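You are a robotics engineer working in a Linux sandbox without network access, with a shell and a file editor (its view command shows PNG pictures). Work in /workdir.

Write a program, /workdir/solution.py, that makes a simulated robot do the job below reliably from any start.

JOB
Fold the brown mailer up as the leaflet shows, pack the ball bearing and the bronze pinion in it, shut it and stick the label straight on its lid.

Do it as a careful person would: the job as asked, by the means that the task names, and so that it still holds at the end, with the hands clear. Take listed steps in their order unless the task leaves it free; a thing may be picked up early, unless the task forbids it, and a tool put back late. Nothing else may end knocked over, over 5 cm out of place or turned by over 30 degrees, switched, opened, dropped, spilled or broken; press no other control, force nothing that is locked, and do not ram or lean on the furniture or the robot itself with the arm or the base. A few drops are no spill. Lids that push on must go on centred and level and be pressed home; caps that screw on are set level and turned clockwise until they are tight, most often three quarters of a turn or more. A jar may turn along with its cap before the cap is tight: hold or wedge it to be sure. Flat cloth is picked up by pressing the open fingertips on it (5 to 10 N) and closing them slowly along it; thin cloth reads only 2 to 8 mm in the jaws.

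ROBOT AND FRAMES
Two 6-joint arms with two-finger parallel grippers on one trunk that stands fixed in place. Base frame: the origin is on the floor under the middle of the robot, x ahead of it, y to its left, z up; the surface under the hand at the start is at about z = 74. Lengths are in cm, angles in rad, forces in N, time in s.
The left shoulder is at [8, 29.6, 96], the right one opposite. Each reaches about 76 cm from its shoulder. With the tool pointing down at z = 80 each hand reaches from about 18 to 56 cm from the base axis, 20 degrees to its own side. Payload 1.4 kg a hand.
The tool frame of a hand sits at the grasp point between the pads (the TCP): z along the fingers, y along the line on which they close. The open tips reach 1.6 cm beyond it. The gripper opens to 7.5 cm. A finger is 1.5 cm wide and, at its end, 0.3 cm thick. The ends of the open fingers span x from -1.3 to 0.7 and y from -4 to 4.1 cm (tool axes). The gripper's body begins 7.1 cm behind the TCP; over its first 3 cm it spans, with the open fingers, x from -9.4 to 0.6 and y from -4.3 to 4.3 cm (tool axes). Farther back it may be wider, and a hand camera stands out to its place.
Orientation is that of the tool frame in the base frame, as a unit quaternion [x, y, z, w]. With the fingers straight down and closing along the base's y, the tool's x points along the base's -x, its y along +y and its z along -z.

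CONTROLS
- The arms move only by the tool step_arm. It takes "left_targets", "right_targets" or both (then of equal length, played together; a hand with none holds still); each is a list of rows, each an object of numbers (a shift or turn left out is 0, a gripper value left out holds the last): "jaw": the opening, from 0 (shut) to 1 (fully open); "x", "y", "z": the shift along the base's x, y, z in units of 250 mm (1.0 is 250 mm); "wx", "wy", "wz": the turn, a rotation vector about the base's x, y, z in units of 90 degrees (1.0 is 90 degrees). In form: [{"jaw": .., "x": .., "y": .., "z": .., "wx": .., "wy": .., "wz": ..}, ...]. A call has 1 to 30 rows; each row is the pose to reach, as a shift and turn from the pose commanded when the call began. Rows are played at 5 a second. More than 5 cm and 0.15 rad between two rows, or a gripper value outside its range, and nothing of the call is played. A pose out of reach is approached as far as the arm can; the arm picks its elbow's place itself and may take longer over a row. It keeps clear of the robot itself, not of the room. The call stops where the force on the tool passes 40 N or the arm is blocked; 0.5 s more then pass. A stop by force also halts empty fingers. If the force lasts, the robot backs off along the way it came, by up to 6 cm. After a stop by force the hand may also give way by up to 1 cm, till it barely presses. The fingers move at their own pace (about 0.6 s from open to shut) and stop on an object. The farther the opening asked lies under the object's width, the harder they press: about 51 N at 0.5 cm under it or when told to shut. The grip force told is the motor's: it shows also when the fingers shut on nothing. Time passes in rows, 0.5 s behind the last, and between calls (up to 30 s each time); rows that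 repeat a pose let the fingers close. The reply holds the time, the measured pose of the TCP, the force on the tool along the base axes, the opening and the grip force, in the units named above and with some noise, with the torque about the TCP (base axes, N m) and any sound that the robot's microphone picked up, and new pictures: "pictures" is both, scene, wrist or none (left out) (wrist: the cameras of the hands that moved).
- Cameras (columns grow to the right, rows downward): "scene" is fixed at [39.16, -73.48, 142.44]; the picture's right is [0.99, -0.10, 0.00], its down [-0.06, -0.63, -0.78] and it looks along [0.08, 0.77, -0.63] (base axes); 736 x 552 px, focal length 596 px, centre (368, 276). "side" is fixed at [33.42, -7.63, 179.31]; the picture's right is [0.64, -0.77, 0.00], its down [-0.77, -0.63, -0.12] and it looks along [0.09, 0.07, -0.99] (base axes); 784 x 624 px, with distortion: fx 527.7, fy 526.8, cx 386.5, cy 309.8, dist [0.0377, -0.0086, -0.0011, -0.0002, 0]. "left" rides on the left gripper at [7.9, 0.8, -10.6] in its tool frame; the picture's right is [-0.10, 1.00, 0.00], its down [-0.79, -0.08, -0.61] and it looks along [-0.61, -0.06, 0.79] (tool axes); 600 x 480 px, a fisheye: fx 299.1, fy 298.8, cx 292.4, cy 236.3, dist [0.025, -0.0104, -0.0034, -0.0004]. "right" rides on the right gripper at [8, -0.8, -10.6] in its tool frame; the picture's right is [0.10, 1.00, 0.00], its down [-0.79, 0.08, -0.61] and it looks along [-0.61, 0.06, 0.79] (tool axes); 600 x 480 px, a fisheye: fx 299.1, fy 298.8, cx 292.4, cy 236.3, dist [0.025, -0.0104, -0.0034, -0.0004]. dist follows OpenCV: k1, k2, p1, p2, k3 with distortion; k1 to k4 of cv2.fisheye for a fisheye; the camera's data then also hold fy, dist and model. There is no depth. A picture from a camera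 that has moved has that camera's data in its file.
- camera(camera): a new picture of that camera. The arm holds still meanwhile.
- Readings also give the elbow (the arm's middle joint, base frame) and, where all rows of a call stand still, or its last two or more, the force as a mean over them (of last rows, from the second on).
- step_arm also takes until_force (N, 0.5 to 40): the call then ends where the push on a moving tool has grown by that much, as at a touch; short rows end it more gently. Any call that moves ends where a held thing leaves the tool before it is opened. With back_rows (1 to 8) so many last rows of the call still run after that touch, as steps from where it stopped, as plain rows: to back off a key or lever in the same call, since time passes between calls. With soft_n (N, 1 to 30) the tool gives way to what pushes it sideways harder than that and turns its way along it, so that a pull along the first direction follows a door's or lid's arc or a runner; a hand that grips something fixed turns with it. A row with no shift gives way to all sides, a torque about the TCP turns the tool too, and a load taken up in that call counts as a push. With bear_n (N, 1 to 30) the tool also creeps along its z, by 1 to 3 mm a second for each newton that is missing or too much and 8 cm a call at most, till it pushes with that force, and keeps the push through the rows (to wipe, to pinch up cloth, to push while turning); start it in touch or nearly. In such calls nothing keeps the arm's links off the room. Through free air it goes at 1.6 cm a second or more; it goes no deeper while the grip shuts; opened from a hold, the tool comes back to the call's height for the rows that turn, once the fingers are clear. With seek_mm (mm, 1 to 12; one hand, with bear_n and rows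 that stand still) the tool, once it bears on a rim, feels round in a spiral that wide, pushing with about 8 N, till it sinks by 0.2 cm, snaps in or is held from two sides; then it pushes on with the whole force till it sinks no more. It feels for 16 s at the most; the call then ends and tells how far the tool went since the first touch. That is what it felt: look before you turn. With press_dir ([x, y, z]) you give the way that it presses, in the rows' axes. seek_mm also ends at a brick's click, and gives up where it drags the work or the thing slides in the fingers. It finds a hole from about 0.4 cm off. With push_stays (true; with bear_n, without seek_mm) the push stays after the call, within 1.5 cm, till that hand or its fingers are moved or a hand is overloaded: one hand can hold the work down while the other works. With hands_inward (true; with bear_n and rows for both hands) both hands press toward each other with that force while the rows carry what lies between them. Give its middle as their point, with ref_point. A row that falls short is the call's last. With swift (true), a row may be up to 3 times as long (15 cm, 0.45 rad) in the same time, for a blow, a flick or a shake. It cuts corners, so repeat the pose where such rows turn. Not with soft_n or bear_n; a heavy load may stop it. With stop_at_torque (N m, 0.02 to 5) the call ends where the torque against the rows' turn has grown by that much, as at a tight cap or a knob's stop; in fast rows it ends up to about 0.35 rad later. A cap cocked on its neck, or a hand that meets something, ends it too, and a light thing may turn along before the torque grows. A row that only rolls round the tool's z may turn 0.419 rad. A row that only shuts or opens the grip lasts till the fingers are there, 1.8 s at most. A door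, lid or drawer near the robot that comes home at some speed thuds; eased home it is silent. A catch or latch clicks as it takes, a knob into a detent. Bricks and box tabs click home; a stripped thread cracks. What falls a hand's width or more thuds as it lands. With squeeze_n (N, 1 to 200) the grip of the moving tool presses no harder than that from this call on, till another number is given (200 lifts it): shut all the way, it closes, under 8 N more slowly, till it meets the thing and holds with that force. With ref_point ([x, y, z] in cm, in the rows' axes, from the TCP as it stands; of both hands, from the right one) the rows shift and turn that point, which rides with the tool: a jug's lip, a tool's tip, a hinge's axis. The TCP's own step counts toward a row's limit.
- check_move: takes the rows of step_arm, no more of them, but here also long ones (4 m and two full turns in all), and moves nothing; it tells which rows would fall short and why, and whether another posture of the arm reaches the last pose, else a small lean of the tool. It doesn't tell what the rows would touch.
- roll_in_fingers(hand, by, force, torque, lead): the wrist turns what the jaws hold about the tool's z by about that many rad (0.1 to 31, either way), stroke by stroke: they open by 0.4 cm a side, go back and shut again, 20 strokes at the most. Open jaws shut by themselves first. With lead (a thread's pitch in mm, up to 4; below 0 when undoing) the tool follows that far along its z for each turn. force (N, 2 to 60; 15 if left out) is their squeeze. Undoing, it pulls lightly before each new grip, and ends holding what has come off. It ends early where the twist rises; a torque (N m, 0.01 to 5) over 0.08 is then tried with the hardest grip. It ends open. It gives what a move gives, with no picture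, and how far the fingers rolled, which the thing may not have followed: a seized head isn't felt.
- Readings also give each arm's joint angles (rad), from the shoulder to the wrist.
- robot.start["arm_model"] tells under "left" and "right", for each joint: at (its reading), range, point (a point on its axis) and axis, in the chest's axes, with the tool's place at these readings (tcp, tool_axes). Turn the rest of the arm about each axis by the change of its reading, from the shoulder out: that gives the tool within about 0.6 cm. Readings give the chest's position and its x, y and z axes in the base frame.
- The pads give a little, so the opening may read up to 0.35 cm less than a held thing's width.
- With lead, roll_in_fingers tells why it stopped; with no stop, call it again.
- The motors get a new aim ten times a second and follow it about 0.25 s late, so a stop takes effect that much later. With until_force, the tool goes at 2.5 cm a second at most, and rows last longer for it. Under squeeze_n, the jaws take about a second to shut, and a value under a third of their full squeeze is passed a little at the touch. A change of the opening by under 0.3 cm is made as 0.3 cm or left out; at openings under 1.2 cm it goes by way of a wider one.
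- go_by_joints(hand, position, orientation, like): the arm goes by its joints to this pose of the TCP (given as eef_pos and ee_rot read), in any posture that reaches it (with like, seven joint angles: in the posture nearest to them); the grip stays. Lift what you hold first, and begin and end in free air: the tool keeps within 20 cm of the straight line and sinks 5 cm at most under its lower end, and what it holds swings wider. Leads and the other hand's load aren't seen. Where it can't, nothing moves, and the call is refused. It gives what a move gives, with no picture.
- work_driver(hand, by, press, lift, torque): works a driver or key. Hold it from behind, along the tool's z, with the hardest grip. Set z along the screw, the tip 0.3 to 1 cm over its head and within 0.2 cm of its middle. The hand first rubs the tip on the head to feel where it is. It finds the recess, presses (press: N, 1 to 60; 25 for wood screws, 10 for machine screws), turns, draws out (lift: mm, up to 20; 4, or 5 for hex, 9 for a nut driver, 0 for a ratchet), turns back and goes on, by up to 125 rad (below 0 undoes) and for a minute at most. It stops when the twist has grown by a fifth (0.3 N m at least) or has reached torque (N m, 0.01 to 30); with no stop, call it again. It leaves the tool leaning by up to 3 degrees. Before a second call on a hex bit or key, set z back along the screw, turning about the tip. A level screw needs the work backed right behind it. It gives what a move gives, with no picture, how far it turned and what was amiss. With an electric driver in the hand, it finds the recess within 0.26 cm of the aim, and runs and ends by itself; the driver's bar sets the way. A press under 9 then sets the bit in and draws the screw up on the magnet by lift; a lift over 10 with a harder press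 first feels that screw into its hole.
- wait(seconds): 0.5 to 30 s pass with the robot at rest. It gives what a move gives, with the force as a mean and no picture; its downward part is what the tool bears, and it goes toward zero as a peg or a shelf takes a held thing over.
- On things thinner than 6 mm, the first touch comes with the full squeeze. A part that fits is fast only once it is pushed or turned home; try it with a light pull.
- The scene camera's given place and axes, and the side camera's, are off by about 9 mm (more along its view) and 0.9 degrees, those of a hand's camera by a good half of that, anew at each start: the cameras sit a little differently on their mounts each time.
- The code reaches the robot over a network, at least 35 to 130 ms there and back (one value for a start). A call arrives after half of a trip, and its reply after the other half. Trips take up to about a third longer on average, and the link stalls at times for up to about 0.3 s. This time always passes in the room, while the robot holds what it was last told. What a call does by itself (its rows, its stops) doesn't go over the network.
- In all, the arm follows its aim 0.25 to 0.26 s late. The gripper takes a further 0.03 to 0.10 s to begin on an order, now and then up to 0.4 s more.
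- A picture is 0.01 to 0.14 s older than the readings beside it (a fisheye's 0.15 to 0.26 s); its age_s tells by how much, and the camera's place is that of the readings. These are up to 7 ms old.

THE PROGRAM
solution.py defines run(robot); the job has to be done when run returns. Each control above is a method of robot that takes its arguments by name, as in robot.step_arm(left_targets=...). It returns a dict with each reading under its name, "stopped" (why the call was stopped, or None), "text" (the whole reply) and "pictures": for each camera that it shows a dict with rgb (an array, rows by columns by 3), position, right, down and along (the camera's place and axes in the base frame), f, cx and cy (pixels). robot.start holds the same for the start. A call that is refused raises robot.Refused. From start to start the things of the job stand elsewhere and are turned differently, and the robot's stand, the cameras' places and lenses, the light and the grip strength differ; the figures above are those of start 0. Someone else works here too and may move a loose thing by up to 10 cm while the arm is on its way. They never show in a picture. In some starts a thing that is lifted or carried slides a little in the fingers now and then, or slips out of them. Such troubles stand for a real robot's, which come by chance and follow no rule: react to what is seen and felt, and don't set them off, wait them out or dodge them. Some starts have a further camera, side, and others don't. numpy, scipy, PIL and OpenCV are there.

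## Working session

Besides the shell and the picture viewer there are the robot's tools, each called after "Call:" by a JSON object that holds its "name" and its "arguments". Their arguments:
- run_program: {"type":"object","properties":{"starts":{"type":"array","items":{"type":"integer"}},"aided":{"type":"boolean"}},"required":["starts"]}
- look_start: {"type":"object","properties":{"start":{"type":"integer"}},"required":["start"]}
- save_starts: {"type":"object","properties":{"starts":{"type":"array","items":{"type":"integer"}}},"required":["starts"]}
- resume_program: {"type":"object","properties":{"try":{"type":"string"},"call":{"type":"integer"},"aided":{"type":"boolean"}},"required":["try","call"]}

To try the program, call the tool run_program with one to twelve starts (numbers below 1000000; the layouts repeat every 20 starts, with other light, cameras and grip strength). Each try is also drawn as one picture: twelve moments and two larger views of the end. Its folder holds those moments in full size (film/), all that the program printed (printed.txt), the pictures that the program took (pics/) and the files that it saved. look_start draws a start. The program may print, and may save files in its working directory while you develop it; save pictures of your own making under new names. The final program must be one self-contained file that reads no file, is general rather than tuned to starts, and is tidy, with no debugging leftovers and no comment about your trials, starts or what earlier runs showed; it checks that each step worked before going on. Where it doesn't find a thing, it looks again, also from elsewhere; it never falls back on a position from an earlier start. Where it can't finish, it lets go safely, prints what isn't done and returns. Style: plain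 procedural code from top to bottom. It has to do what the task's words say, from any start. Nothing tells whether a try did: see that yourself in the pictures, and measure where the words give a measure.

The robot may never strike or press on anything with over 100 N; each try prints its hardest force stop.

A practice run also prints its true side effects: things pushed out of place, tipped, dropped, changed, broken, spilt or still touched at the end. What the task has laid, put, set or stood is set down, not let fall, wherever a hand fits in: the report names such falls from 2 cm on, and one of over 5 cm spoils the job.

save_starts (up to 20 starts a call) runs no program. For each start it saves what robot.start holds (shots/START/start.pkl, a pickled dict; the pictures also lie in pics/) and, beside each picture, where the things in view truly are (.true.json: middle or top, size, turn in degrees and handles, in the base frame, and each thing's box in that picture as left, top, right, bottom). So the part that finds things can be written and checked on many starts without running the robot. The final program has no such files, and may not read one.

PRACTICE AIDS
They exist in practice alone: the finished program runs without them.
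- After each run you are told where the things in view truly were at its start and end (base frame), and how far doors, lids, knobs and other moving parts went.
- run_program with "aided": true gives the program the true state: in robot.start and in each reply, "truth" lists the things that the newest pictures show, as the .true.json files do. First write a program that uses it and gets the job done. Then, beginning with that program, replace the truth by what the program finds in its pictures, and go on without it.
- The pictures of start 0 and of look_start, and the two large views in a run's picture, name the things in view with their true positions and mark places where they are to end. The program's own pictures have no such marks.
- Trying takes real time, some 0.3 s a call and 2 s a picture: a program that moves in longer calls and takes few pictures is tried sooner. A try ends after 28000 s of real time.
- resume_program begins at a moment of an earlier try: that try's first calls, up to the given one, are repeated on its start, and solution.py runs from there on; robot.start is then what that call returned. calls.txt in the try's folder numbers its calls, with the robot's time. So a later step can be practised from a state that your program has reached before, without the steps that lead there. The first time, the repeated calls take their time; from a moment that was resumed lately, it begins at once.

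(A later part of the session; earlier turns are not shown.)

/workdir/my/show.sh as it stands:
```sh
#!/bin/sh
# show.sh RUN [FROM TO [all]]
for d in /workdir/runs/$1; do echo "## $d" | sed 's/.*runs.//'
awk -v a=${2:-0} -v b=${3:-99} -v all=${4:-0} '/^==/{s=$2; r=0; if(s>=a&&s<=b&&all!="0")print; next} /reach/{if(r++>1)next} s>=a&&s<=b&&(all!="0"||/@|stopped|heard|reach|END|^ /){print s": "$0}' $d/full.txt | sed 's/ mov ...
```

```bash
cd /workdir/runs; for d in 082_*; do echo "## $d"; awk '/^== 6/{f++} /^== 7/{f=9} f==1' $d/full.txt | grep -v '^sf' | sed 's/ moved [^]]*\]//; s/  */ /g' | awk '/@/{n++} n==1' | head -8 | cut -c1-260; done
```

```text
## 082_start1021
== 6 raise the left wall @ 190
191 l F[-1 0 1] w4.62 g0 ltip[-6.3 4 2.8] z[ 2.3 -34.8 -45.1] [36. 3.6 0.5] t0 
192 l F[0 0 1] w0.22 g55 ltip[-6.1 4.1 2.8] z[ 1.9 -35 -44.9] [35.8 3.6 1.5] t0 FR=87
193 l F[-2 -3 10] w0.22 g55 ltip[-6.3 4.2 2.5] z[ 2.2 -34.6 -45.2] [35.8 3.6 0.5] t0 
194 r F[0 0 1] w3.85 g0 rtip[ 4.5 -8.9 4.1] z[ 23.2 0.3 -52.1] [35.8 3.6 0.5] t0 
195 r F[0 0 0] w0.21 g55 rtip[ 4.5 -9.1 4 ] z[ 23.2 0.3 -52 ] [35.8 3.6 0.5] t0 rbe=89
196 r F[-1 0 6] w0.21 g55 rtip[ 2.7 -9.1 3.2] z[ 45 0.3 -35 ] [35.8 3.6 0.5] t2 FR=88 BA=92
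197 r F[-1 0 -1] w0.21 g55 rtip[ 3.3 -9.2 3.4] z[ 40 0.5 -40.6] [35.8 3.6 0.5] t1 FR=88 BA=86
## 082_start10214
== 6 raise the left wall @ 198
199 l F[0 0 2] w4.6 g0 ltip[-6.4 3.9 2.7] z[ 2.6 -34.9 -45 ] [36.5 3.8 1.6] t0 
200 l F[-1 1 2] w0.21 g59 ltip[-6.1 3.9 2.8] z[ 2.6 -35 -44.9] [36.4 3.8 1.6] t0 
201 l F[-1 1 15] w0.21 g59 ltip[-6.3 4 2.6] z[ 2.5 -34.7 -45.2] [36.4 3.8 1.6] t0 
202 r F[ 1 -1 1] w3.82 g0 rtip[ 4.2 -9 4.1] z[ 22.7 0.5 -52.3] [36.4 3.8 1.6] t0 
203 r F[ 1 -1 2] w0.21 g59 rtip[ 4.3 -9.1 4.1] z[ 22.7 0.6 -52.3] [36.5 3.7 1.6] t0 rbe=89
204 r F[0 0 4] w0.21 g59 rtip[ 2.4 -9.1 2.9] z[ 44.4 0.9 -35.7] [36.5 3.7 1.6] t1 BA=92
205 r F[-2 1 0] w0.21 g59 rtip[ 3 -9.2 3.3] z[ 39.8 0.9 -40.8] [36.5 3.7 1.6] t0 BA=86
## 082_start11235
== 6 raise the left wall @ 181
182 l F[0 0 2] w4.61 g0 ltip[-6.5 4.3 2.7] z[ 2 -34.7 -45.2] [37.7 3.5 1.3] t0 
183 l F[ 1 -1 4] w0.22 g54 ltip[-6 4.3 2.7] z[ 2 -34.9 -45 ] [37.4 3.5 1.3] t0 
184 l F[-1 1 15] w0.22 g54 ltip[-6 4.6 2.6] z[ 2.3 -34.4 -45.4] [37.4 3.5 1.3] t0 
185 r F[1 1 0] w3.74 g0 rtip[ 4.6 -8.5 4.2] z[ 24.3 0.3 -51.6] [37.4 3.5 1.3] t0 
186 r F[-1 -2 1] w0.22 g54 rtip[ 4.8 -8.8 4.1] z[ 24.3 -0.2 -51.6] [37.4 3.5 1.3] t0 rbe=90
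187 r F[0 0 5] w0.22 g54 rtip[ 3 -8.9 3.3] z[ 44.8 -0 -35.2] [37.4 3.5 1.3] t1 FR=88 BA=92
188 r F[0 0 0] w0.22 g54 rtip[ 3.5 -9 3.6] z[ 40.4 0 -40.2] [37.4 3.5 1.3] t1 BA=86
## 082_start12257
== 6 raise the left wall @ 188
189 l F[0 0 1] w4.61 g0 ltip[-6.4 3.9 2.9] z[ 2.2 -34.9 -45 ] [37.3 4.7 1.3] t0 
190 l F[1 0 3] w0.22 g56 ltip[-6.1 3.8 3 ] z[ 2.4 -35 -44.9] [37.2 4.7 1.3] t0 
191 l F[ 0 -1 14] w0.22 g56 ltip[-6.3 4 2.8] z[ 2.2 -34.6 -45.3] [37.2 4.7 1.3] t0 
192 r F[0 0 1] w3.81 g0 rtip[ 6.2 -8 4.6] z[ 23.1 2 -52.1] [37.2 4.7 1.3] t0 
193 r F[-1 -1 4] w0.22 g56 rtip[ 6.2 -8.8 4.4] z[ 23.1 0.2 -52.1] [37.2 4.7 2.3] t0 rbe=90
194 r F[-2 -1 7] w0.19 g57 rtip[ 4 -8.9 3.9] z[ 46.5 0.1 -32.9] [37.3 4.8 2.3] t0 BA=92
195 r F[-4 -2 1] w0.19 g56 rtip[ 4.7 -9.1 4.2] z[ 42.4 -0.1 -38.1] [37.3 4.8 2.3] t0 BA=86
## 082_start13279
== 6 raise the left wall @ 198
199 l F[-1 0 2] w4.32 g0 ltip[-6.5 4.1 3 ] z[ 2.5 -34.8 -45 ] [36.5 4.1 -2.3] t0 
200 l F[-1 0 1] w0.23 g60 ltip[-6.2 4.2 3 ] z[ 1.8 -35.1 -44.9] [36.2 4.1 -1.3] t0 
201 l F[ 1 1 16] w0.23 g60 ltip[-6.3 4.3 2.9] z[ 1.6 -34.7 -45.2] [36.2 4.1 -1.3] t0 
202 r F[2 1 1] w3.8 g0 rtip[ 4.4 -9 4.3] z[ 23.6 -0.2 -51.9] [36.2 4.1 -1.3] t0 
203 r F[0 2 0] w0.2 g60 rtip[ 4.7 -8.9 4.4] z[ 23.6 0.4 -51.9] [36.2 4. -2.3] t0 rbe=89
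204 r F[-1 0 5] w0.2 g59 rtip[ 2.8 -8.9 3.2] z[ 44.7 0.6 -35.3] [36.2 4. -2.3] t0 BA=92
205 r F[-2 0 -1] w0.2 g60 rtip[ 3.4 -9 3.6] z[ 40.2 0.8 -40.4] [36.2 4. -2.3] t0 BA=86
## 082_start36
== 6 raise the left wall @ 198
199 l F[1 0 2] w4.62 g0 ltip[-6.4 4.2 2.9] z[ 1.8 -34.7 -45.1] [36.2 3.9 -0.8] t0 
200 l F[-1 0 2] w0.21 g60 ltip[-6.1 4.2 2.9] z[ 1.9 -34.8 -45.1] [36. 3.9 -0.8] t0 
201 l F[-1 1 16] w0.21 g60 ltip[-6.2 4.4 2.7] z[ 1.8 -34.4 -45.4] [36. 3.9 -0.8] t0 
202 r F[ 0 -1 1] w3.78 g0 rtip[ 4.4 -9 4.2] z[ 23.6 -0.1 -51.9] [36. 3.9 -0.8] t0 
203 r F[0 0 0] w0.21 g60 rtip[ 4.6 -9 4.2] z[ 23.5 0.1 -51.9] [36. 3.8 -0.8] t0 rbe=89
204 r F[-1 0 6] w0.21 g61 rtip[ 2.7 -9 3.3] z[ 44.9 -0.4 -35.2] [36. 3.8 -0.8] t1 BA=92
205 r F[-1 0 0] w0.21 g60 rtip[ 3.4 -9.1 3.6] z[ 40.3 -0.3 -40.3] [36. 3.8 -0.8] t0 BA=86
## 082_start8172
== 6 raise the left wall @ 188
189 l F[-1 0 1] w4.61 g0 ltip[-6.3 4.3 2.9] z[ 2.3 -34.8 -45.1] [36. 4.2 0.3] t0 
190 l F[-2 0 2] w0.21 g56 ltip[-6.1 4.3 2.9] z[ 2.3 -35 -44.9] [35.9 4.2 0.3] t0 
191 l F[-1 -1 12] w0.21 g57 ltip[-6.3 4.3 2.7] z[ 1.9 -34.7 -45.2] [35.9 4.2 0.3] t0 
192 r F[0 0 2] w3.84 g0 rtip[ 4.3 -8.8 4.3] z[ 22.8 0.2 -52.2] [35.9 4.2 0.3] t0 
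193 r F[ 0 -1 1] w0.2 g57 rtip[ 4.5 -9 4.4] z[ 22.8 0.1 -52.2] [35.9 4.2 0.3] t0 rbe=89
194 r F[0 0 5] w0.2 g57 rtip[ 2.6 -9 3.3] z[ 44.8 0.1 -35.3] [35.9 4.2 0.3] t1 BA=92
195 r F[-2 -1 0] w0.2 g57 rtip[ 3.1 -9.1 3.6] z[ 40.1 -0.2 -40.5] [35.9 4.2 0.3] t0 BA=86
## 082_start9193
== 6 raise the left wall @ 198
199 l F[ 1 -1 1] w4.62 g0 ltip[-6.3 4 2.8] z[ 2 -34.9 -45 ] [36.5 4. 3.1] t0 
200 l F[ 0 -1 1] w0.21 g59 ltip[-6.1 4 2.6] z[ 1.9 -35 -44.9] [36.3 4. 3.1] t0 
201 l F[ 1 -2 12] w0.21 g58 ltip[-6.3 4.3 2.4] z[ 1.8 -34.5 -45.4] [36.3 4. 3.1] t0 
202 r F[ 2 -1 1] w3.82 g0 rtip[ 4.3 -8.9 4.2] z[ 23.2 -0.2 -52 ] [36.3 4. 3.1] t0 
203 r F[0 0 0] w0.21 g59 rtip[ 4.4 -9.1 4.2] z[ 23.2 0.1 -52.1] [36.3 4. 3.1] t0 rbe=89
204 r F[0 1 5] w0.21 g59 rtip[ 2.6 -9.1 3.2] z[ 44.6 -0.4 -35.4] [36.3 4. 3.1] t1 BA=92
205 r F[0 1 0] w0.21 g59 rtip[ 3.1 -9.3 3.5] z[ 40.2 -0.2 -40.4] [36.3 4. 3.1] t0 BA=86
```

```bash
cd /workdir/my; cat p0.py p1.py p5.py
```

```text
"""Folds the brown mailer, packs the bearing and the pinion, shuts it and labels it.

Lengths are in cm, forces in N and angles in degrees, joint angles aside. The box frame sits in the
middle of the mailer's base: u points to the lid, v to the left and z up from the table.
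"""
import re

import cv2
import numpy as np
from scipy.optimize import least_squares
from scipy.spatial.transform import Rotation

TABLE = 74.0
CARD = 0.28
HAND = {1: 'left', -1: 'right'}
MIRROR = np.diag([1.0, -1.0, 1.0])

STATE = {}
ARM = {}


# ---------------------------------------------------------------- geometry

def cs(angle):
    return np.cos(np.radians(angle)), np.sin(np.radians(angle))


def turn(axis, angle):
    c, s = cs(angle)
    K = np.array([[0, -axis[2], axis[1]], [axis[2], 0, -axis[0]], [-axis[1], axis[0], 0]])
    return np.eye(3) + s * K + (1 - c) * K @ K


def rx(angle):
    return turn((1, 0, 0), angle)


def ry(angle):
    return turn((0, 1, 0), angle)


def rz(angle):
    return turn((0, 0, 1), angle)


def rotvec(R):
    return Rotation.from_matrix(R).as_rotvec()


def matrix(vector):
    return cv2.Rodrigues(np.asarray(vector, float))[0]


def blend(x, knots, rows):
    return np.array([np.interp(x, knots, column) for column in np.array(rows, float).T])


def aimed(azimuth, tilt, roll=0):
    """Tool orientation: the fingers tilt from straight down toward the azimuth."""
    return rz(azimuth) @ ry(-tilt) @ np.diag([-1.0, 1.0, -1.0]) @ rz(roll)


def astride(pitch, lean=0):
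    """Tool orientation that pinches a panel standing at this pitch, leaning in from the left."""
    return aimed(0, 90 - pitch, 90) @ ry(-lean)


# ---------------------------------------------------------------- the arms

JOINTS = [0, 1, 3, 4, 5, 6]
TIP = np.array([0.1, 0, 1.6])
STIFFNESS = np.array([8000, 8000, 8000, 1000, 1000, 1000])
FRICTION = np.radians([.25, .75, .57, .48, .42, .36])
PLAY = np.radians([.25, .05, .05, .04, .08, .02])
# An arm's errors: six joint offsets, then shift and turn of its shoulder and of its camera.
ERROR_MEAN = np.array([-.5, 1.4, -.8, 1.5, 0, 0] + [0, 0, 0, 0, -.7, 0] + [0] * 6)
ERROR_SPREAD = np.array([3.0] * 6 + [.3, .3, .3, .5, .5, .2] + [.4] * 6)


def require(condition, trouble):
    if not condition:
        raise RuntimeError(trouble)


def load_arm(start, k):
    given = start['arm_model'][HAND[k]]
    chest = np.array(start['chest position'])
    at, limits, points, axes = (np.array(given[key])[JOINTS] for key in ('at', 'range', 'point', 'axis'))
    model = dict(at=at, limits=limits, points=points + chest, axes=axes / np.linalg.norm(axes, axis=1)[:, None],
                 tcp=given['tcp'] + chest, R=Rotation.from_matrix(np.array(given['tool_axes']).T).as_matrix())
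    ARM[k] = dict(nominal=model, errors=ERROR_MEAN, real=corrected(model, ERROR_MEAN), jaw=1.0)
    resync(k, unsure=False)


def corrected(model, errors):
    tilt, shoulder = matrix(np.radians(errors[9:12])), model['points'][0]
    shift = shoulder - tilt @ shoulder + errors[6:9]
    return dict(model, at=model['at'] - np.radians(errors[:6]), points=model['points'] @ tilt.T + shift,
                axes=model['axes'] @ tilt.T, tcp=tilt @ model['tcp'] + shift, R=tilt @ model['R'])


def forward(model, q):
    """The TCP and the tool's orientation, and each joint's point and axis."""
    R, t, points, axes = np.eye(3), np.zeros(3), [], []
    for point, axis, angle in zip(model['points'], model['axes'], q - model['at']):
        points.append(R @ point + t)
        axes.append(R @ axis)
        R = R @ matrix(axis * angle)
        t = points[-1] - R @ point
    return R @ model['tcp'] + t, R @ model['R'], np.array(points), np.array(axes)


def inverse(model, tip, R, q):
    """The joint angles near q that bring the fingertips to a pose, and by how much they miss it.

    At a joint's limit the orientation gives way sooner than the position.
    """
    low, high = (model['limits'] + [0.06, -0.06]).T
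    for _ in range(25):
        tcp, now, points, axes = forward(model, q)
        miss = np.r_[tip - tcp - now @ TIP, 6 * rotvec(R @ now.T)]
        if np.linalg.norm(miss) < 3e-3:
            break
        jacobian = np.vstack([np.cross(axes, tcp + now @ TIP - points).T, 6 * axes.T])
        for _ in range(2):
            change = np.linalg.solve(jacobian.T @ jacobian + 0.2 * np.eye(6), jacobian.T @ miss)
            jacobian[:, ((q <= low) & (change < 0)) | ((q >= high) & (change > 0))] = 0
        q = np.clip(q + change * 0.4 / max(0.4, np.abs(change).max()), low, high)
    return q, np.linalg.norm(miss)


def reading(k, name):
    return STATE['reply'][f'{HAND[k]}_{name}']


def joints(k):
    return np.array(reading(k, 'joint angles'))[JOINTS]


def resync(k, unsure):
    ARM[k].update(command=joints(k), aim=joints(k), way=np.zeros(6), load=np.zeros(6), unsure=unsure)


def tip_pose(k, q):
    tcp, R = forward(ARM[k]['real'], q)[:2]
    return tcp + R @ TIP, R


def tip_now(k):
    return tip_pose(k, joints(k) - ARM[k]['way'] * PLAY)


def shortfall(k):
    return np.linalg.norm(tip_now(k)[0] - tip_pose(k, ARM[k]['aim'])[0])


def yielding(model, q, load):
    """How far the soft joints must be driven past q for the fingertips to exert this load."""
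    tcp, R, points, axes = forward(model, q)
    return (np.cross(axes, tcp + R @ TIP - points) @ load[:3] + axes @ load[3:]) / STIFFNESS


def goal(k, tip, R, jaw=0, force=(0, 0, 0), torque=(0, 0, 0)):
    """A way point in the base frame, with the force and torque (N cm) to exert there."""
    return dict(k=k, tip=np.array(tip, float), R=R, jaw=jaw, load=np.r_[force, torque])


def in_box(point):
    x, y, yaw = STATE['box']
    return rz(yaw) @ point + [x, y, TABLE]


def spot(k, point, R, jaw=0, finger=0, force=(0, 0, 0), torque=(0, 0, 0)):
    """A way point in the box frame, given for the left hand and mirrored for the right one.

    With finger at 1 or -1, that fingertip goes to the point instead of the middle of the jaws.
    """
    lever = R[:, 1] * finger * 3.75 * jaw
    point, torque = point - lever, torque + np.cross(lever, force)
    if k < 0:
        point, force, torque, R = MIRROR @ point, MIRROR @ force, -MIRROR @ torque, MIRROR @ R @ MIRROR
    yaw = rz(STATE['box'][2])
    return goal(k, in_box(point), yaw @ R, jaw, yaw @ force, yaw @ torque)


def plan(paths, step):
    """Each hand's states along its way points, with commands that lead by friction and load."""
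    states = {path[0]['k']: [] for path in paths}
    last = {k: dict(ARM[k], **dict(zip(('tip', 'R'), tip_pose(k, ARM[k]['aim'])))) for k in states}
    for index in range(max(map(len, paths))):
        legs = [(last[path[0]['k']], path[min(index, len(path) - 1)]) for path in paths]
        count = int(np.ceil(max(max(np.linalg.norm(b['tip'] - a['tip']) / step - 0.01, 1,
                                    np.linalg.norm(rotvec(b['R'] @ a['R'].T)) / 0.11,
                                    np.linalg.norm((b['load'] - a['load'])[:3]) / 5) for a, b in legs)))
        for a, b in legs:
            k, aim, way = b['k'], a['aim'], a['way']
            for part in np.arange(1, count + 1) / count:
                tip, load, jaw = (a[key] + (b[key] - a[key]) * part for key in ('tip', 'load', 'jaw'))
                q, _ = inverse(ARM[k]['real'], tip, matrix(rotvec(b['R'] @ a['R'].T) * part) @ a['R'], aim)
                aim, way = q, np.clip(way + (q - aim) / np.radians(0.4), -1, 1)
                command = aim + way * (FRICTION + PLAY) + yielding(ARM[k]['real'], aim, load)
                states[k].append(dict(aim=aim, way=way, command=command, load=load, jaw=jaw))
            last[k] = dict(b, aim=aim, way=way)
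    return states


def make_rows(states, first, pace):
    """The rows of one call from this state on, and for each row the state that it leads to."""
    rows, leads = {k: [] for k in states}, []
    origin = {k: forward(ARM[k]['nominal'], ARM[k]['command']) for k in states}
    for index in range(first, max(map(len, states.values()))):
        legs = {k: (states[k][index - 1]['command'] if index > first else ARM[k]['command'],
                    states[k][index]['command']) for k in states}
        ends = [[forward(ARM[k]['nominal'], q) for q in leg] for k, leg in legs.items()]
        count = 1 + int(max(max(np.linalg.norm(b[0] - a[0]) / pace, np.linalg.norm(rotvec(b[1] @ a[1].T)) / 0.135)
                            for a, b in ends))
        if len(leads) + count > 30:
            break
        leads += [index] * count
        for k, (a, b) in legs.items():
            for part in np.arange(1, count + 1) / count:
                tcp, R = forward(ARM[k]['nominal'], a + (b - a) * part)[:2]
                values = *(tcp - origin[k][0]) / 25, *rotvec(R @ origin[k][1].T) / (np.pi / 2), \
                    np.clip(states[k][index]['jaw'], 0, 1)
                rows[k].append(dict(zip(('x', 'y', 'z', 'wx', 'wy', 'wz', 'jaw'), map(float, values))))
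    return rows, leads


def move(*paths, step=3.0, hold=0, **options):
    """Moves one hand or both together, each to a way point or along a list of them.

    A stop cancels both hands' commands, and where they then stand shows next in free air. After a
    first stop by force the rest is tried slowly; a second one ends the step.
    """
    states = plan([path if isinstance(path, list) else [path] for path in paths], step)
    for k in states:
        states[k] += states[k][-1:] * hold
    index, pace, count = 0, 4.3, max(map(len, states.values()))
    while index < count:
        rows, leads = make_rows(states, index, pace)
        reply = STATE['reply'] = STATE['robot'].step_arm(**{f'{HAND[k]}_targets': rows[k] for k in rows}, **options)
        STATE['sounds'] += reply.get('heard') or ''
        trouble = reply['stopped'] or next((reply[key] for key in reply if 'out of reach' in key), None)
        row = re.search(r'row (\d+)', trouble or '')
        index = leads[min(len(leads), int(row.group(1))) - 1] if row else leads[-1]
        if reply['stopped']:
            for k in HAND:
                states.setdefault(k, [{key: ARM[k][key] for key in ('aim', 'way', 'command', 'load', 'jaw')}] * count)
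                resync(k, unsure=True)
            options.pop('squeeze_n', None)
            if 'until_force' in options:
                return
            if 'left the tool' not in trouble:
                require(row and 'force' in trouble and pace > 1, f'the arm stopped ({trouble})')
                pace = 0.7
            continue
        for k in states:
            arm = ARM[k]
            arm.update(states[k][index])
            free = not arm['load'].any() and tip_now(k)[0][2] > TABLE + 7
            if free and shortfall(k) < 0.45:
                arm['unsure'] = False
            if trouble or free and arm['unsure']:
                arm.update(aim=joints(k), command=arm['command'] + joints(k) - arm['aim'])
        index += 1
# ---------------------------------------------------------------- the job

WORKPLACE = np.array([40, 2, 0.0])
PACKING_PLACE = np.array([41, 3.5, 0.0])
# What each step does, how often it is tried, and its function with its arguments.
STEPS = [
    ('find the mailer', 3, survey),
    ('crease the back wall', 3, crease_back),
    ('fold the front wall', 3, fold_front),
    ('fold the back wall', 3, fold_back),
    ('fold the left ears', 3, fold_ears, 1),
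    ('fold the right ears', 3, fold_ears, -1),
    ('raise the left wall', 4, raise_left_wall),
    ('fold the left wall', 1, fold_left_wall),
    ('raise the right wall', 3, raise_right_wall),
    ('fold the right wall', 1, fold_right_wall),
    ('pack the ball bearing', 2, pack, 'ball bearing', 1.9, 2.3, 42),
    ('pack the bronze pinion', 2, pack, 'bronze pinion', -1.6, -2.3, 23),
    ('crease the wings', 3, crease_wings),
    ('fold the wings', 3, fold_wings),
    ('fold the tuck flap', 3, fold_tuck),
    ('shut the lid', 3, close_lid),
    ('peel the label', 3, peel_label),
    ('stick the label on', 1, stick_label)]


def let_go():
    """Each hand sets down what it carries, opens a little, draws back along its fingers and parks."""
    for k in HAND:
        tip, R = tip_now(k)
        if reading(k, 'width') > 3 and reading(k, 'grip_force') > 10:
            move(goal(k, [*tip[:2], TABLE + 0.4], R), step=1, until_force=10)
            tip, R = tip_now(k)
        jaw = min(1, reading(k, 'width') / 7.5 + 0.15)
        move(goal(k, tip, R, jaw), hold=3, squeeze_n=200)
        clear = tip - 5 * R[:, 2] + [0, 0, 2]
        move([goal(k, point, R, jaw) for point in (clear, [*clear[:2], max(clear[2], TABLE + 13)])] + [parked(k)])


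def attempt(step, *arguments):
    """Runs a step; returns what went wrong, or None."""
    try:
        step(*arguments)
    except (RuntimeError, STATE['robot'].Refused) as trouble:
        return str(trouble)
    return None


def prepare(robot):
    STATE.update(robot=robot, reply=robot.start, sounds='')
    for k in HAND:
        load_arm(robot.start, k)


def run(robot):
    prepare(robot)
    for index, (name, tries, *step) in enumerate(STEPS):
        for _ in range(tries):
            trouble = attempt(*step)
            if not trouble:
                break
            print(f'Could not {name}: {trouble}.')
            attempt(let_go)
            if index:
                attempt(locate)
        else:
            print('Not done:', ', '.join(left[0] for left in STEPS[index:]))
            return
```

```bash
cd /workdir/runs; for d in 082_*; do echo "## $d"; awk '/^== 6/{f++} /^== 7/{f=9} f==1' $d/full.txt | grep -v '^ *sf' | sed 's/ moved [^]]*\]//; s/  */ /g; s/ z\[[^]]*\]//g; s/ w[0-9.]* g[0-9]*//g' | awk '/^@/{n++} {if(n==0){l2=l1; l1=$0} } n==1' | head -7 | cut -c1-200; done
```

```text
## 082_start1021
## 082_start10214
## 082_start11235
## 082_start12257
## 082_start13279
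## 082_start36
## 082_start8172
## 082_start9193
```

```bash
cd /workdir/my; sh show.sh '082_start12257' 3 5 | grep -v ': sf'; echo; for s in 1021 36 8172 9193 10214 11235 13279; do sh show.sh "082_start$s" 3 5 | grep -v ': sf' | grep '@' | sed 's/ERR.*t[0-9]//' ; done
```

```text
082_start12257
3: 142 l F[-4 -1 2] w0.0 g39 r F[-1 1 24] w0.0 g42 right hand out of reach: row 13 (row 13: the arm would meet the robot's body; short by 0.9 cm and 0.035 rad)
3: @152 box [35.9 4.2 -1.8] n302 ERR [ 0.1 0.1 -0. ] [35.8 4.1 -1.7] t0 lbe=-12 rbe=-12 BA=83 LI=1 | 
3: seen BA 85 want 85 true 83
4: @170 box [36.8 4.3 0.1] n384 ERR [-0.1 0.1 -0.2] [36.9 4.2 0.3] t0 lfe=91 lbe=83 BA=67 | 
4: seen lbe 84 want 87 true 83
4: seen lfe 93 want 87 true 91
5: @188 box [37.2 4.8 1.6] n350 ERR [-0.1 0.1 0.3] [37.3 4.7 1.3] t0 rfe=91 FR=86 rbe=84 BA=62 rw=5 | 
5: seen rbe 84 want 87 true 84
5: seen rfe 93 want 87 true 91

3: @152 box [36.1 3.7 1.3] n577  rbe=-13 BA=84 lbe=-13 | 
4: @171 box [36.1 3.7 0.3] n566  lfe=86 BA=68 lbe=88 | 
5: @190 box [35.9 3.6 1. ] n567  rfe=87 rbe=86 BA=66 | 
3: @160 box [36.4 3.9 -1.3] n600  lbe=-13 rbe=-13 BA=150 LI=1 | BA:85/150
4: @179 box [36.2 3.9 -1.9] n589  lfe=86 lbe=88 FR=88 BA=69 | 
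5: @198 box [36.2 3.9 -1.4] n551  rfe=86 rbe=85 BA=66 | 
3: @152 box [35.9 4.1 -0.7] n323  rbe=-11 BA=148 lbe=-11 LI=1 | BA:84/148
4: @170 box [35.9 4.1 -0.9] n364  lfe=87 FR=86 BA=64 lbe=87 | 
5: @188 box [35.9 4.2 -0. ] n357  rfe=88 rbe=84 FR=87 BA=65 | 
3: @160 box [36.7 3.9 2.5] n630  BA=150 rbe=-15 lbe=-15 LI=1 | BA:86/150
4: @179 box [36.6 3.9 1.8] n604  FR=87 lfe=86 BA=71 lbe=88 | 
5: @198 box [36.4 3.9 2.6] n592  rfe=86 BA=65 rbe=86 | 
3: @160 box [36.5 3.8 2.4] n572  rbe=-13 BA=84 lbe=-13 | 
4: @179 box [36.6 3.7 1.8] n588  lfe=86 BA=68 lbe=87 | 
5: @198 box [36.5 3.7 2.2] n533  rfe=86 FR=87 rbe=86 BA=65 | 
3: @145 box [38. 3.6 0.9] n401  lbe=-19 BA=87 LI=1 rbe=-19 | 
4: @163 box [37.9 3.6 0.5] n423  lfe=86 lbe=89 BA=74 rbe=-18 | 
5: @181 box [37.7 3.7 1.4] n379  rfe=87 BA=66 rbe=88 | 
3: @160 box [36.6 4.1 -1.9] n535  rbe=-12 BA=84 lbe=-12 LI=1 | 
4: @179 box [36.4 4.1 -2.4] n578  FR=87 lfe=86 BA=67 lbe=88 | 
5: @198 box [36.4 4.1 -1.7] n583  rfe=86 rbe=85 BA=65 | 
```

```bash
cd /workdir/runs; sed -n '/^== 3/,/^== 5/p' 082_start12257/full.txt | cut -c1-200 | head -90
```

```text
== 3 fold the back wall @ 140
141 l F[-8 -1  1] w0.0 g38 r F[2 1 2] w0.0 g42
sf l0.1 r0.1
142 l F[-4 -1  2] w0.0 g39 r F[-1  1 24] w0.0 g42 right hand out of reach, approached as far as the arm can: row 13 (row 13: the arm would meet the robot's body; short by 0.9 cm and 0.035 rad)
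sf l0.2 r0.1
143 l F[ 5 -1 -2] w0.0 g39
sf l0.5 r0.1
144 l F[ 5 -1  0] w0.0 g38
sf l0.6 r0.1
145 l F[-2  3  6] w0.0 g39
sf l2.0 r0.1
146 l F[ 5  0 12] w0.0 g39
sf l1.2 r0.1
147 l F[ 6  0 24] w0.0 g38
sf l1.1 r0.1
148 l F[0 0 0] w0.0 g39
sf l0.5 r0.1
149 r F[ 0  0 -1] w0.0 g42
sf l0.5 r2.0
  @152 box [35.9  4.2 -1.8] moved [-0.3 -0.   0.7] n302 ERR [ 0.1  0.1 -0. ] [35.8  4.1 -1.7] t0 lbe=-12 rbe=-12 BA=83 LI=1 | 
  seen BA 85 want 85 true 83
== 4 fold the left ears @ 152
153 r F[0 0 1] w4.45 g0
sf l0.5 r1.7
154 r F[1 0 2] w0.22 g56
sf l0.5 r1.6
155 r F[ 1  4 11] w0.22 g56
sf l0.5 r1.4
156 l F[2 0 1] w0.0 g39
sf l0.3 r1.4
157 l F[ 2  0 -3] w0.0 g39
sf l0.7 r1.2
158 l F[-2  2  2] w0.0 g39
sf l1.9 r1.2
159 l F[ 1 -1 -2] w0.0 g39
sf l0.4 r1.3
160 l F[1 2 1] w0.0 g38
sf l0.3 r1.3
161 l F[-1  3  0] w5.06 g0
sf l0.7 r1.3
162 l F[-2  0  1] w1.44 g0
sf l0.8 r1.2
163 l F[ 2  0 -1] w5.02 g0
sf l0.4 r1.2
164 l F[ 0 -1 -1] w4.42 g0
sf l0.4 r1.2
165 r F[-2  0  1] w0.22 g56
sf l0.4 r1.6
166 r F[-1  0  1] w3.71 g0
sf l0.4 r1.6
167 r F[ 1  2 -2] w3.71 g0
sf l0.4 r1.8
  @170 box [36.8  4.3  0.1] moved [1.  0.1 1.8] n384 ERR [-0.1  0.1 -0.2] [36.9  4.2  0.3] t0 lfe=91 lbe=83 BA=67 | 
  seen lbe 84 want 87 true 83
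  seen lfe 93 want 87 true 91
== 5 fold the right ears @ 170
```

```bash
cd /workdir/runs; grep -h "out of reach" 07[79]_*/full.txt 082_*/full.txt | cut -c1-260; grep -l "out of reach" 07[79]_*/full.txt 082_*/full.txt; echo; grep -n "stopped" 07[79]_*/full.txt 082_*/full.txt | cut -c1-300; cat ../my/dev.py | head -120
```

```text
142 l F[-4 -1  2] w0.0 g39 r F[-1  1 24] w0.0 g42 right hand out of reach, approached as far as the arm can: row 13 (row 13: the arm would meet the robot's body; short by 0.9 cm and 0.035 rad)
082_start12257/full.txt

077_start0/full.txt:360:262 r F[-1 -3  0] w1.02 g2 stopped: stopped in row 2 (right hand): the held thing left the tool; the commanded pose is now the measured one heard: click, click
077_start18/full.txt:293:227 l F[-2  2  0] w0.94 g9 stopped: stopped in row 3 (left hand): the held thing left the tool; the commanded pose is now the measured one
077_start33/full.txt:295:228 l F[-1  0  2] w0.84 g59 stopped: stopped in row 2 (left hand): the held thing left the tool; the commanded pose is now the measured one
077_start36/full.txt:111:110 l F[-1  0  0] w0.0 g0 r F[-2  1  1] w0.0 g46 stopped: stopped in row 8 (left hand): the force on the tool passed its limit at 40 N (the readings are from after the stop); the commanded pose is now the measured one
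079_start1021/full.txt:324:251 l F[0 0 3] w3.03 g5 stopped: stopped in row 14 (left hand): the held thing left the tool; the commanded pose is now the measured one
079_start1021/full.txt:327:253 l F[1 0 4] w3.02 g0 stopped: stopped in row 3 (left hand): the force on the tool passed its limit at 44 N (the readings are from after the stop); the commanded pose is now the measured one
079_start1021/full.txt:328:254 l F[1 0 8] w3.19 g9 r F[0 0 3] w0.2 g55 stopped: stopped in row 8 (left hand): the force on the tool passed its limit at 44 N (the readings are from after the stop); the commanded pose is now the measured one
079_start1021/full.txt:329:  FAILED RuntimeError('the arm stopped (stopped in row 8 (left hand): the force on the tool passed its limit at 44 N (the readings are from after the stop); the commanded pose is now the measured one)')
079_start3066/full.txt:364:263 r F[1 0 2] w1.27 g0 stopped: stopped in row 3 (right hand): the held thing left the tool; the commanded pose is now the measured one
079_start5109/full.txt:446:342 l F[0 0 0] w0.0 g42 stopped: stopped in row 5 (left hand): the held thing left the tool; the commanded pose is now the measured one
082_start10214/full.txt:299:229 l F[ 0 -2  4] w0.9 g60 stopped: stopped in row 2 (left hand): the force on the tool passed its limit at 40 N (the readings are from after the stop); the commanded pose is now the measured one
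082_start10214/full.txt:307:237 l F[0 1 3] w0.87 g59 stopped: stopped in row 2 (left hand): the held thing left the tool; the commanded pose is now the measured one
082_start11235/full.txt:297:216 l F[0 0 3] w0.86 g52 stopped: stopped in row 4 (left hand): the held thing left the tool; the commanded pose is now the measured one
082_start11235/full.txt:370:264 r F[ 1 -1  2] w1.3 g0 stopped: stopped in row 3 (right hand): the held thing left the tool; the commanded pose is now the measured one heard: click, click


# ================================================================ development harness
import pickle, time, os
np.set_printoptions(precision=1, suppress=True, linewidth=200)
DEV = dict(calls=0, truth={}, log=[], gauge=np.zeros(3), stage=0)
SHORT = {'front wall': 'front', 'back wall': 'back', 'tuck flap': 'tuck', 'left lid wing': 'left wing', 'right lid wing': 'right wing'}
def abbr(n): return ''.join(w[0] for w in n.split()) if ' ' in n else n[:2].upper()
class Spy:
    def __init__(s, r): s.r = r; s.start = r.start; s.Refused = r.Refused; s.note(r.start)
    def note(s, r):
        for t in r.get('truth', []): DEV['truth'][t['name']] = t
    def __getattr__(s, n):
        def f(**k):
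            DEV['calls'] += 1
            if n == 'step_arm' and FILM and FILM[0] <= DEV['stage'] <= FILM[1]: k['pictures'] = FILM[3] if len(FILM) > 3 else 'scene'
            r = getattr(s.r, n)(**k); s.note(r)
            if n == 'step_arm':
                odd = [f'{a}: {v}'[:260] for a, v in r.items() if isinstance(v, str) and a != 'text' and 'stop' not in a[:4] or a == 'stopped' and v]
                line = f"{DEV['calls']} " + ' '.join(f"{h[0]} F{np.array(r[h + '_force']).round().astype(int)} w{r[h + '_width']} g{r[h + '_grip_force']:.0f}" for h in HAND.values() if h + '_targets' in k) + ' '.join([''] + odd)
                STATE['reply'] = r
                if 'pictures' in k:
                    STATE['reply'] = r; b = true_box()
                    for kk, h in HAND.items():
                        if h + '_targets' in k:
                            p, R = tip_now(kk); line += f" {h[0]}tip{rz(-b[2]) @ (p - [b[0], b[1], TABLE])} z{(rz(-b[2]) @ R)[:, 2] * 57}".replace('. ', ' ')
                    line += ' ' + true_text()
                DEV['full'].write(line + '\n')
            return r
        return f
def true_box():
    m = DEV['truth'].get('brown mailer')
    return m and np.array([*m['centre'][:2], (m['yaw'] + 270) % 360 - 180.]) + DEV['gauge']
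def true_folds(): return {SHORT.get(n[13:], n[13:]): t['now'] for n, t in DEV['truth'].items() if 'now' in t and SHORT.get(n[13:], n[13:]) in PANELS}
def true_text():
    if not DEV['truth']: return ''
    old = DEV.setdefault('shown', {}); new = {n: a for n, a in true_folds().items() if abs(a - old.get(n, 0)) > (.9 if FILM else 2)}; old.update(new)
    return f"{true_box()} t{DEV['truth']['brown mailer']['tilt']} " + ' '.join(f'{abbr(n)}={a:.0f}' for n, a in new.items())
def say(*a): print(*a, file=DEV['full']); DEV['full'].flush()
def record(kind, views, **more):
    DEV['log'].append(dict(kind=kind, stage=DEV['stage'], calls=DEV['calls'], truth=dict(DEV['truth']), gauge=DEV['gauge'], **more,
        views=[{k: v for k, v in w.items() if k not in ('rgb', 'red', 'yellow', 'warm', 'table', 'card', 'trust')} for w in views]))
_make_view = make_view
def make_view(picture): return dict(_make_view(picture), jpg=cv2.imencode('.jpg', picture['rgb'], [cv2.IMWRITE_JPEG_QUALITY, 95, cv2.IMWRITE_JPEG_SAMPLING_FACTOR, cv2.IMWRITE_JPEG_SAMPLING_FACTOR_444])[1])
_look = look
def look(camera):
    v = _look(camera); DEV.setdefault('recent', []).append(v); del DEV['recent'][:-6]; return v
_calibrate = calibrate
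def calibrate(*a):
    ok = _calibrate(*a)
    if DEV['truth']: DEV['gauge'] = np.zeros(3); DEV['gauge'] = STATE['box'] - true_box()
    say('calibrated', ok, STATE['box'], 'gauge', DEV['gauge'], list(STATE['cameras']), ARM[1]['errors'], ARM[-1]['errors']); return ok
_locate = locate
def locate(*a, **k):
    before = STATE['box']; DEV['recent'] = []
    try: return _locate(*a, **k)
    finally:
        record('box', DEV['recent'], before=before, folds=dict(STATE['folds']), box=STATE['box'])
        text = f"  @{DEV['calls']} box {STATE['box']} moved {STATE['box'] - before} n{STATE.get('matches', 0):.0f}"
        if DEV['truth']:
            error = STATE['box'] - true_box(); T = true_folds()
            text += f" ERR {error} " + true_text() + ' | ' + ' '.join(f'{abbr(n)}:{a:.0f}/{T.get(n, 0):.0f}' for n, a in STATE['angles'].items() if abs(a - T.get(n, 0)) > 4 and 'ear' not in n or (n, DEV['stage']) in (('back', 6), ('lid', 14), ('lid', 15)))
            if CHEAT and np.abs(error[:2]).max() > .5: STATE['box'] = true_box(); text += ' CHEAT'
        else: text += ' '.join(f' {abbr(n)}:{a:.0f}' for n, a in STATE['angles'].items() if abs(a - STATE['folds'][n]) > 4)
        say(text)
def run(robot):
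    DEV['full'] = open('full.txt', 'w'); spy = Spy(robot); marks = {}
    if NOSIDE == 1 or NOSIDE == 2 and round(robot.start['left_eef_pos'][0] * 10) % 2: robot.start['pictures'].pop('side', 0)
    if RESUME:
        st = pickle.loads(RESUME); ARM.update(st['ARM']); STATE.update(st['STATE'], robot=spy, reply=robot.start); DEV.update(st['DEV'])
    else: prepare(spy)
    _steps = list(STEPS)
    def wrap(i, text, tries, step, *args):
        def f():
            if i < DEV['stage'] or i >= END: return
            DEV['stage'] = i; say('==', i, text, '@', DEV['calls'])
            marks[i if i not in marks else i + 100] = (DEV['calls'], pickle.dumps(dict(ARM=ARM, STATE={k: v for k, v in STATE.items() if k not in ('robot', 'reply', 'views')}, DEV={k: DEV[k] for k in ('calls', 'gauge', 'stage', 'truth')})))
            try: step(*args)
            except Exception as e: say('  FAILED', repr(e)); raise
        return text, tries, f
    STEPS[:] = [wrap(i, *s) for i, s in enumerate(_steps)]
    try: _run(spy)
    finally:
        STEPS[:] = _steps; say('END', true_text()); pickle.dump(marks, open('marks.pkl', 'wb')); pickle.dump(DEV['log'], open('log.pkl', 'wb'))
_make_rows = make_rows
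def make_rows(*a):
    rows, leads = _make_rows(*a)
    if FILM and FILM[0] <= DEV['stage'] <= FILM[1] and len(FILM) > 2 and len(leads) > FILM[2] + 2:
        n = sum(i <= leads[FILM[2] - 1] for i in leads); return {k: r[:n] for k, r in rows.items()}, leads[:n]
    return rows, leads
```

```bash
cd /workdir/runs; for d in 082_*; do echo "## $d"; awk '/^== 6/{f++} /^== 7/{f=9} f==1' $d/full.txt | grep -v '^ *sf' | sed 's/ moved [^]]*\]//; s/  */ /g; s/ z\[[^]]*\]//g; s/ w[0-9.]* g[0-9]*//g; s/ F\[[^]]*\]//g' | awk '/^ @/{n++} n==1' | head -7 | cut -c1-130; done
```

```text
## 082_start1021
 @207 box [35.7 3.6 0.5] n492 ERR [-0.1 -0. 0. ] [35.8 3.6 0.5] t0 | BA:85/84
208 r rtip[ 1 -8.9 2.2] [35.4 3.2 -0.5] t1 
209 l r ltip[-1.5 25.3 1.3] rtip[ 1 -9.2 2.2] [37.1 3.2 -1.5] t5 row=1
210 l ltip[-2.1 20.6 0.9] [37.2 3. -1.5] t5 
211 l r ltip[-1.8 20.5 2.7] rtip[ 0.6 -8.9 2.3] [37.9 3.3 -2.5] t0 rfe=88 rbe=88 low=12 lwt=7 liw=6
212 l ltip[-1 10.4 10.7] [37.1 2.6 1.5] t0 rfe=93 lfe=88 rbe=93 low=81
213 r rtip[ 1 -8.7 1.4] [37. 2.7 1.5] t0 lwt=6 liw=5
## 082_start10214
 @215 box [36.4 3.6 1.6] n494 ERR [-0.1 -0.1 0. ] [36.5 3.7 1.6] t0 | BA:85/84
216 r rtip[ 0.7 -9 2.2] [36.5 3.5 0.6] t0 
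217 l r ltip[-1.9 25.2 1.2] rtip[ 0.8 -9.1 2.2] [37.7 3.2 -1.4] t6 
218 l ltip[-2 20.4 1.1] [37.7 3.2 -1.4] t6 
219 l r ltip[-1.7 20.4 2.7] rtip[ 0.7 -8.9 2.1] [38.2 3.4 -2.4] t0 low=12 lwt=7 liw=6
220 l ltip[-1 10.5 10.6] [37.3 2.6 1.6] t0 rfe=93 lfe=88 rbe=93 low=81 lbe=88
221 r rtip[ 1 -8.8 1.2] [37.3 2.9 1.6] t0 low=82
## 082_start11235
 @197 box [37.3 3.8 1.6] n335 ERR [-0. 0.3 0.3] [37.4 3.5 1.3] t0 | BA:86/85
198 r rtip[ 0.9 -8.6 2 ] [37.2 3.4 1.3] t0 
199 l r ltip[-1 25.4 1 ] rtip[ 1.1 -9 2.3] [38.5 3.1 -0.7] t5 
200 l ltip[-1.5 20.7 0.9] [38.7 2.9 -0.7] t5 
201 l r ltip[-1.3 20.6 2.6] rtip[ 0.8 -8.7 2.1] [39.2 3.2 -1.7] t0 liw=6 lwt=7 rfe=89 low=12 rbe=89
202 l ltip[-0.7 10.5 10.7] [38.5 2.4 2.3] t1 rfe=94 low=82 lfe=89 rbe=93
203 r rtip[ 0.9 -8.6 1.4] [38.5 2.6 2.3] t1 liw=5 lwt=6 low=83
## 082_start12257
 @204 box [37.3 5. 2. ] n281 ERR [ 0. 0.2 -0.3] [37.3 4.8 2.3] t0 | BA:84/84
205 r rtip[ 2.2 -9 2.3] [37.8 5.4 -1.7] t3 rbe=86 BA=81
206 l r ltip[-9.9 21 1.2] rtip[ 2.4 -10.1 2.4] [ 39.6 5.3 -15.7] t5 row=2 rbe=73 BA=79
207 l ltip[-8.8 16.3 1.1] [ 39.7 5.3 -15.7] t5 
208 l r ltip[-8.4 16.2 2.9] rtip[ 2.1 -9.9 2.4] [ 40.2 5.4 -16.7] t3 row=1 rbe=72 BA=80
209 l ltip[-6.6 5.2 10.9] [ 40.2 5.4 -16.7] t4 LI=0
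210 r rtip[ 2.4 -10 1.7] [ 40.2 5.5 -16.7] t0 BA=84
## 082_start13279
 @215 box [36.2 4. -2.1] n495 ERR [-0.1 0. 0.1] [36.3 4. -2.3] t0 | BA:85/84
216 r rtip[ 0.8 -8.7 2.2] [36.3 3.8 -3.3] t0 
217 l r ltip[-1.9 25.4 1.2] rtip[ 1.1 -9.1 2.3] [37.6 3.2 -2.3] t5 rfe=87
218 l ltip[-2.1 20.6 1 ] [37.7 3. -2.3] t5 
219 l r ltip[-1.8 20.7 2.7] rtip[ 0.7 -8.8 2.2] [38.3 3.1 -2.3] t1 liw=6 low=12 lwt=6
220 l ltip[-0.7 10.5 10.7] [37.4 2.4 2.7] t1 rfe=93 rbe=93 lfe=88 low=81
221 r rtip[ 1 -8.5 1.4] [37.1 2.4 2.7] t1 
## 082_start36
 @215 box [35.9 3.8 -1.9] n467 ERR [-0. -0. -0.] [36. 3.8 -1.8] t0 | BA:85/85
216 r rtip[ 0.7 -8.8 2.3] [36.1 3.7 -2.8] t1 
217 l r ltip[-2.3 25.1 1 ] rtip[ 1.1 -9.2 2.2] [37.5 3.1 -2.8] t5 rfe=87 row=1 rbe=87
218 l ltip[-2.7 20.7 0.8] [37.6 2.9 -2.8] t5 
219 l r ltip[-2.6 20.6 2.4] rtip[ 0.9 -8.9 2 ] [38.3 3.3 -3.8] t0 liw=6 lwt=6 low=12
220 l ltip[-0.8 10.7 10.4] [37.2 2.3 3.2] t1 lfe=88 low=80 rfe=94 rbe=93
221 r rtip[ 0.9 -8.5 1.4] [37.2 2.4 3.2] t0 
## 082_start8172
 @204 box [35.8 4.2 0.1] n337 ERR [-0.1 0. -0.2] [36. 4.2 0.3] t0 | BA:84/83
205 r rtip[ 0.6 -9 2.1] [35.7 3.9 0.3] t1 
206 l r ltip[-1.1 25.4 1.2] rtip[ 0.6 -9.1 2.3] [36.8 3.2 0.3] t5 
207 l ltip[-1.4 20.8 1 ] [36.9 3. 0.3] t5 rbe=89
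208 l r ltip[-1.2 20.7 2.7] rtip[ 0.4 -8.7 2.2] [37.4 3.2 -0.7] t1 low=12 lwt=7 liw=6
209 l ltip[-1.1 10.3 10.7] [36.8 2.8 1.3] t1 lfe=89 rfe=91 rbe=91 low=83 lbe=88
210 r rtip[ 0.6 -8.8 1.6] [36.9 3. 2.3] t1 
## 082_start9193
 @215 box [36.2 4. 2.4] n516 ERR [-0.1 -0.1 -0.7] [36.3 4. 3.1] t0 | BA:86/86
216 r rtip[ 0.6 -9 2.1] [36.1 3.7 2.1] t1 
217 l r ltip[-1.5 24.9 1.2] rtip[ 0.8 -9.2 2.2] [37.6 3.4 -0.9] t6 row=1
218 l ltip[-1.8 20.4 1 ] [37.7 3.1 -0.9] t5 rfe=89 rbe=89
219 l r ltip[-1.6 20.4 2.7] rtip[ 0.5 -8.9 2 ] [38.4 3.3 -1.9] t1 low=12 lwt=7 liw=6
220 l ltip[-0.9 10.4 10.6] [37.5 2.6 2.1] t0 rfe=93 lfe=88 low=81 rbe=93
221 r rtip[ 0.7 -8.8 1.2] [37.5 2.8 2.1] t0 low=82
```

```bash
cd /workdir/runs; sed -n '290,312p' 082_start10214/full.txt | cut -c1-200; grep -h "hardest" 082_*/printed.txt | head; sed -n 108,116p 077_start36/full.txt | cut -c1-200
```

```text
  @225 box [37.2  2.8  2.2] moved [-0.7 -0.7  2.2] n393 ERR [-0.1 -0.2  0.6] [37.3  2.9  1.6] t0  | BA:85/85 low:87/82
  seen low 85 want 85 true 82
226 l F[-2  1  3] w6.14 g0 ltip[-1   7.5  5.3] z[ 22.6 -23.2 -46.9] [37.3  2.8  1.6] t0 lfe=90 low=90 lwt=77 liw=12 lbe=90
sf l0.6 r0.4
== 7 fold the left wall @ 226
227 l F[-1  2  3] w2.94 g2
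sf l1.0 r0.4
228 l F[-2  2  6] w3.13 g0
sf l0.7 r0.3
229 l F[ 0 -2  4] w0.9 g60 stopped: stopped in row 2 (left hand): the force on the tool passed its limit at 40 N (the readings are from after the stop); the commanded pose is now the measured one
230 l F[-1  1  3] w0.85 g59 r F[-1 -2  2] w0.21 g59
sf l0.4 r0.3
  @234 box [37.4  3.   1.2] moved [-0.5 -0.5  1.2] n403 ERR [-0.1 -0.2  0.6] [37.5  3.1  0.6] t0 rfe=92 lwt=72 liw=108 | 
235 l F[2 0 0] w1.45 g0
sf l0.4 r0.3
236 l F[0 0 4] w1.45 g1 heard: click, click
sf l0.8 r0.3
237 l F[0 1 3] w0.87 g59 stopped: stopped in row 2 (left hand): the held thing left the tool; the commanded pose is now the measured one
238 l F[0 0 4] w0.87 g59 r F[ 2  0 -1] w0.21 g59
sf l0.8 r0.3
239 l F[-2  0 13] w0.87 g59
sf l0.7 r0.3
240 l F[-2  1 15] w0.87 g58
  @108 box [42.2  3.3 -3.7] moved [-0. -0.  0.] n671 ERR [-0. -0.  0.] [42.2  3.3 -3.7] t0  | 
109 l F[ 0  0 11] w0.0 g43 r F[ 0  0 10] w0.0 g46
sf l0.2 r0.2
110 l F[-1  0  0] w0.0 g0 r F[-2  1  1] w0.0 g46 stopped: stopped in row 8 (left hand): the force on the tool passed its limit at 40 N (the readings are from after the stop); the commanded pose is now
111 l F[ 7 -1  8] w0.0 g0 r F[ 6 -2  9] w0.0 g46
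sf l0.7 r1.0
112 l F[0 0 2] w0.0 g0 r F[ 0 -1  3] w0.0 g46
sf l0.3 r0.7
113 l F[ 2  1 -2] w0.0 g0 r F[ 0 -1 -3] w0.0 g46
```

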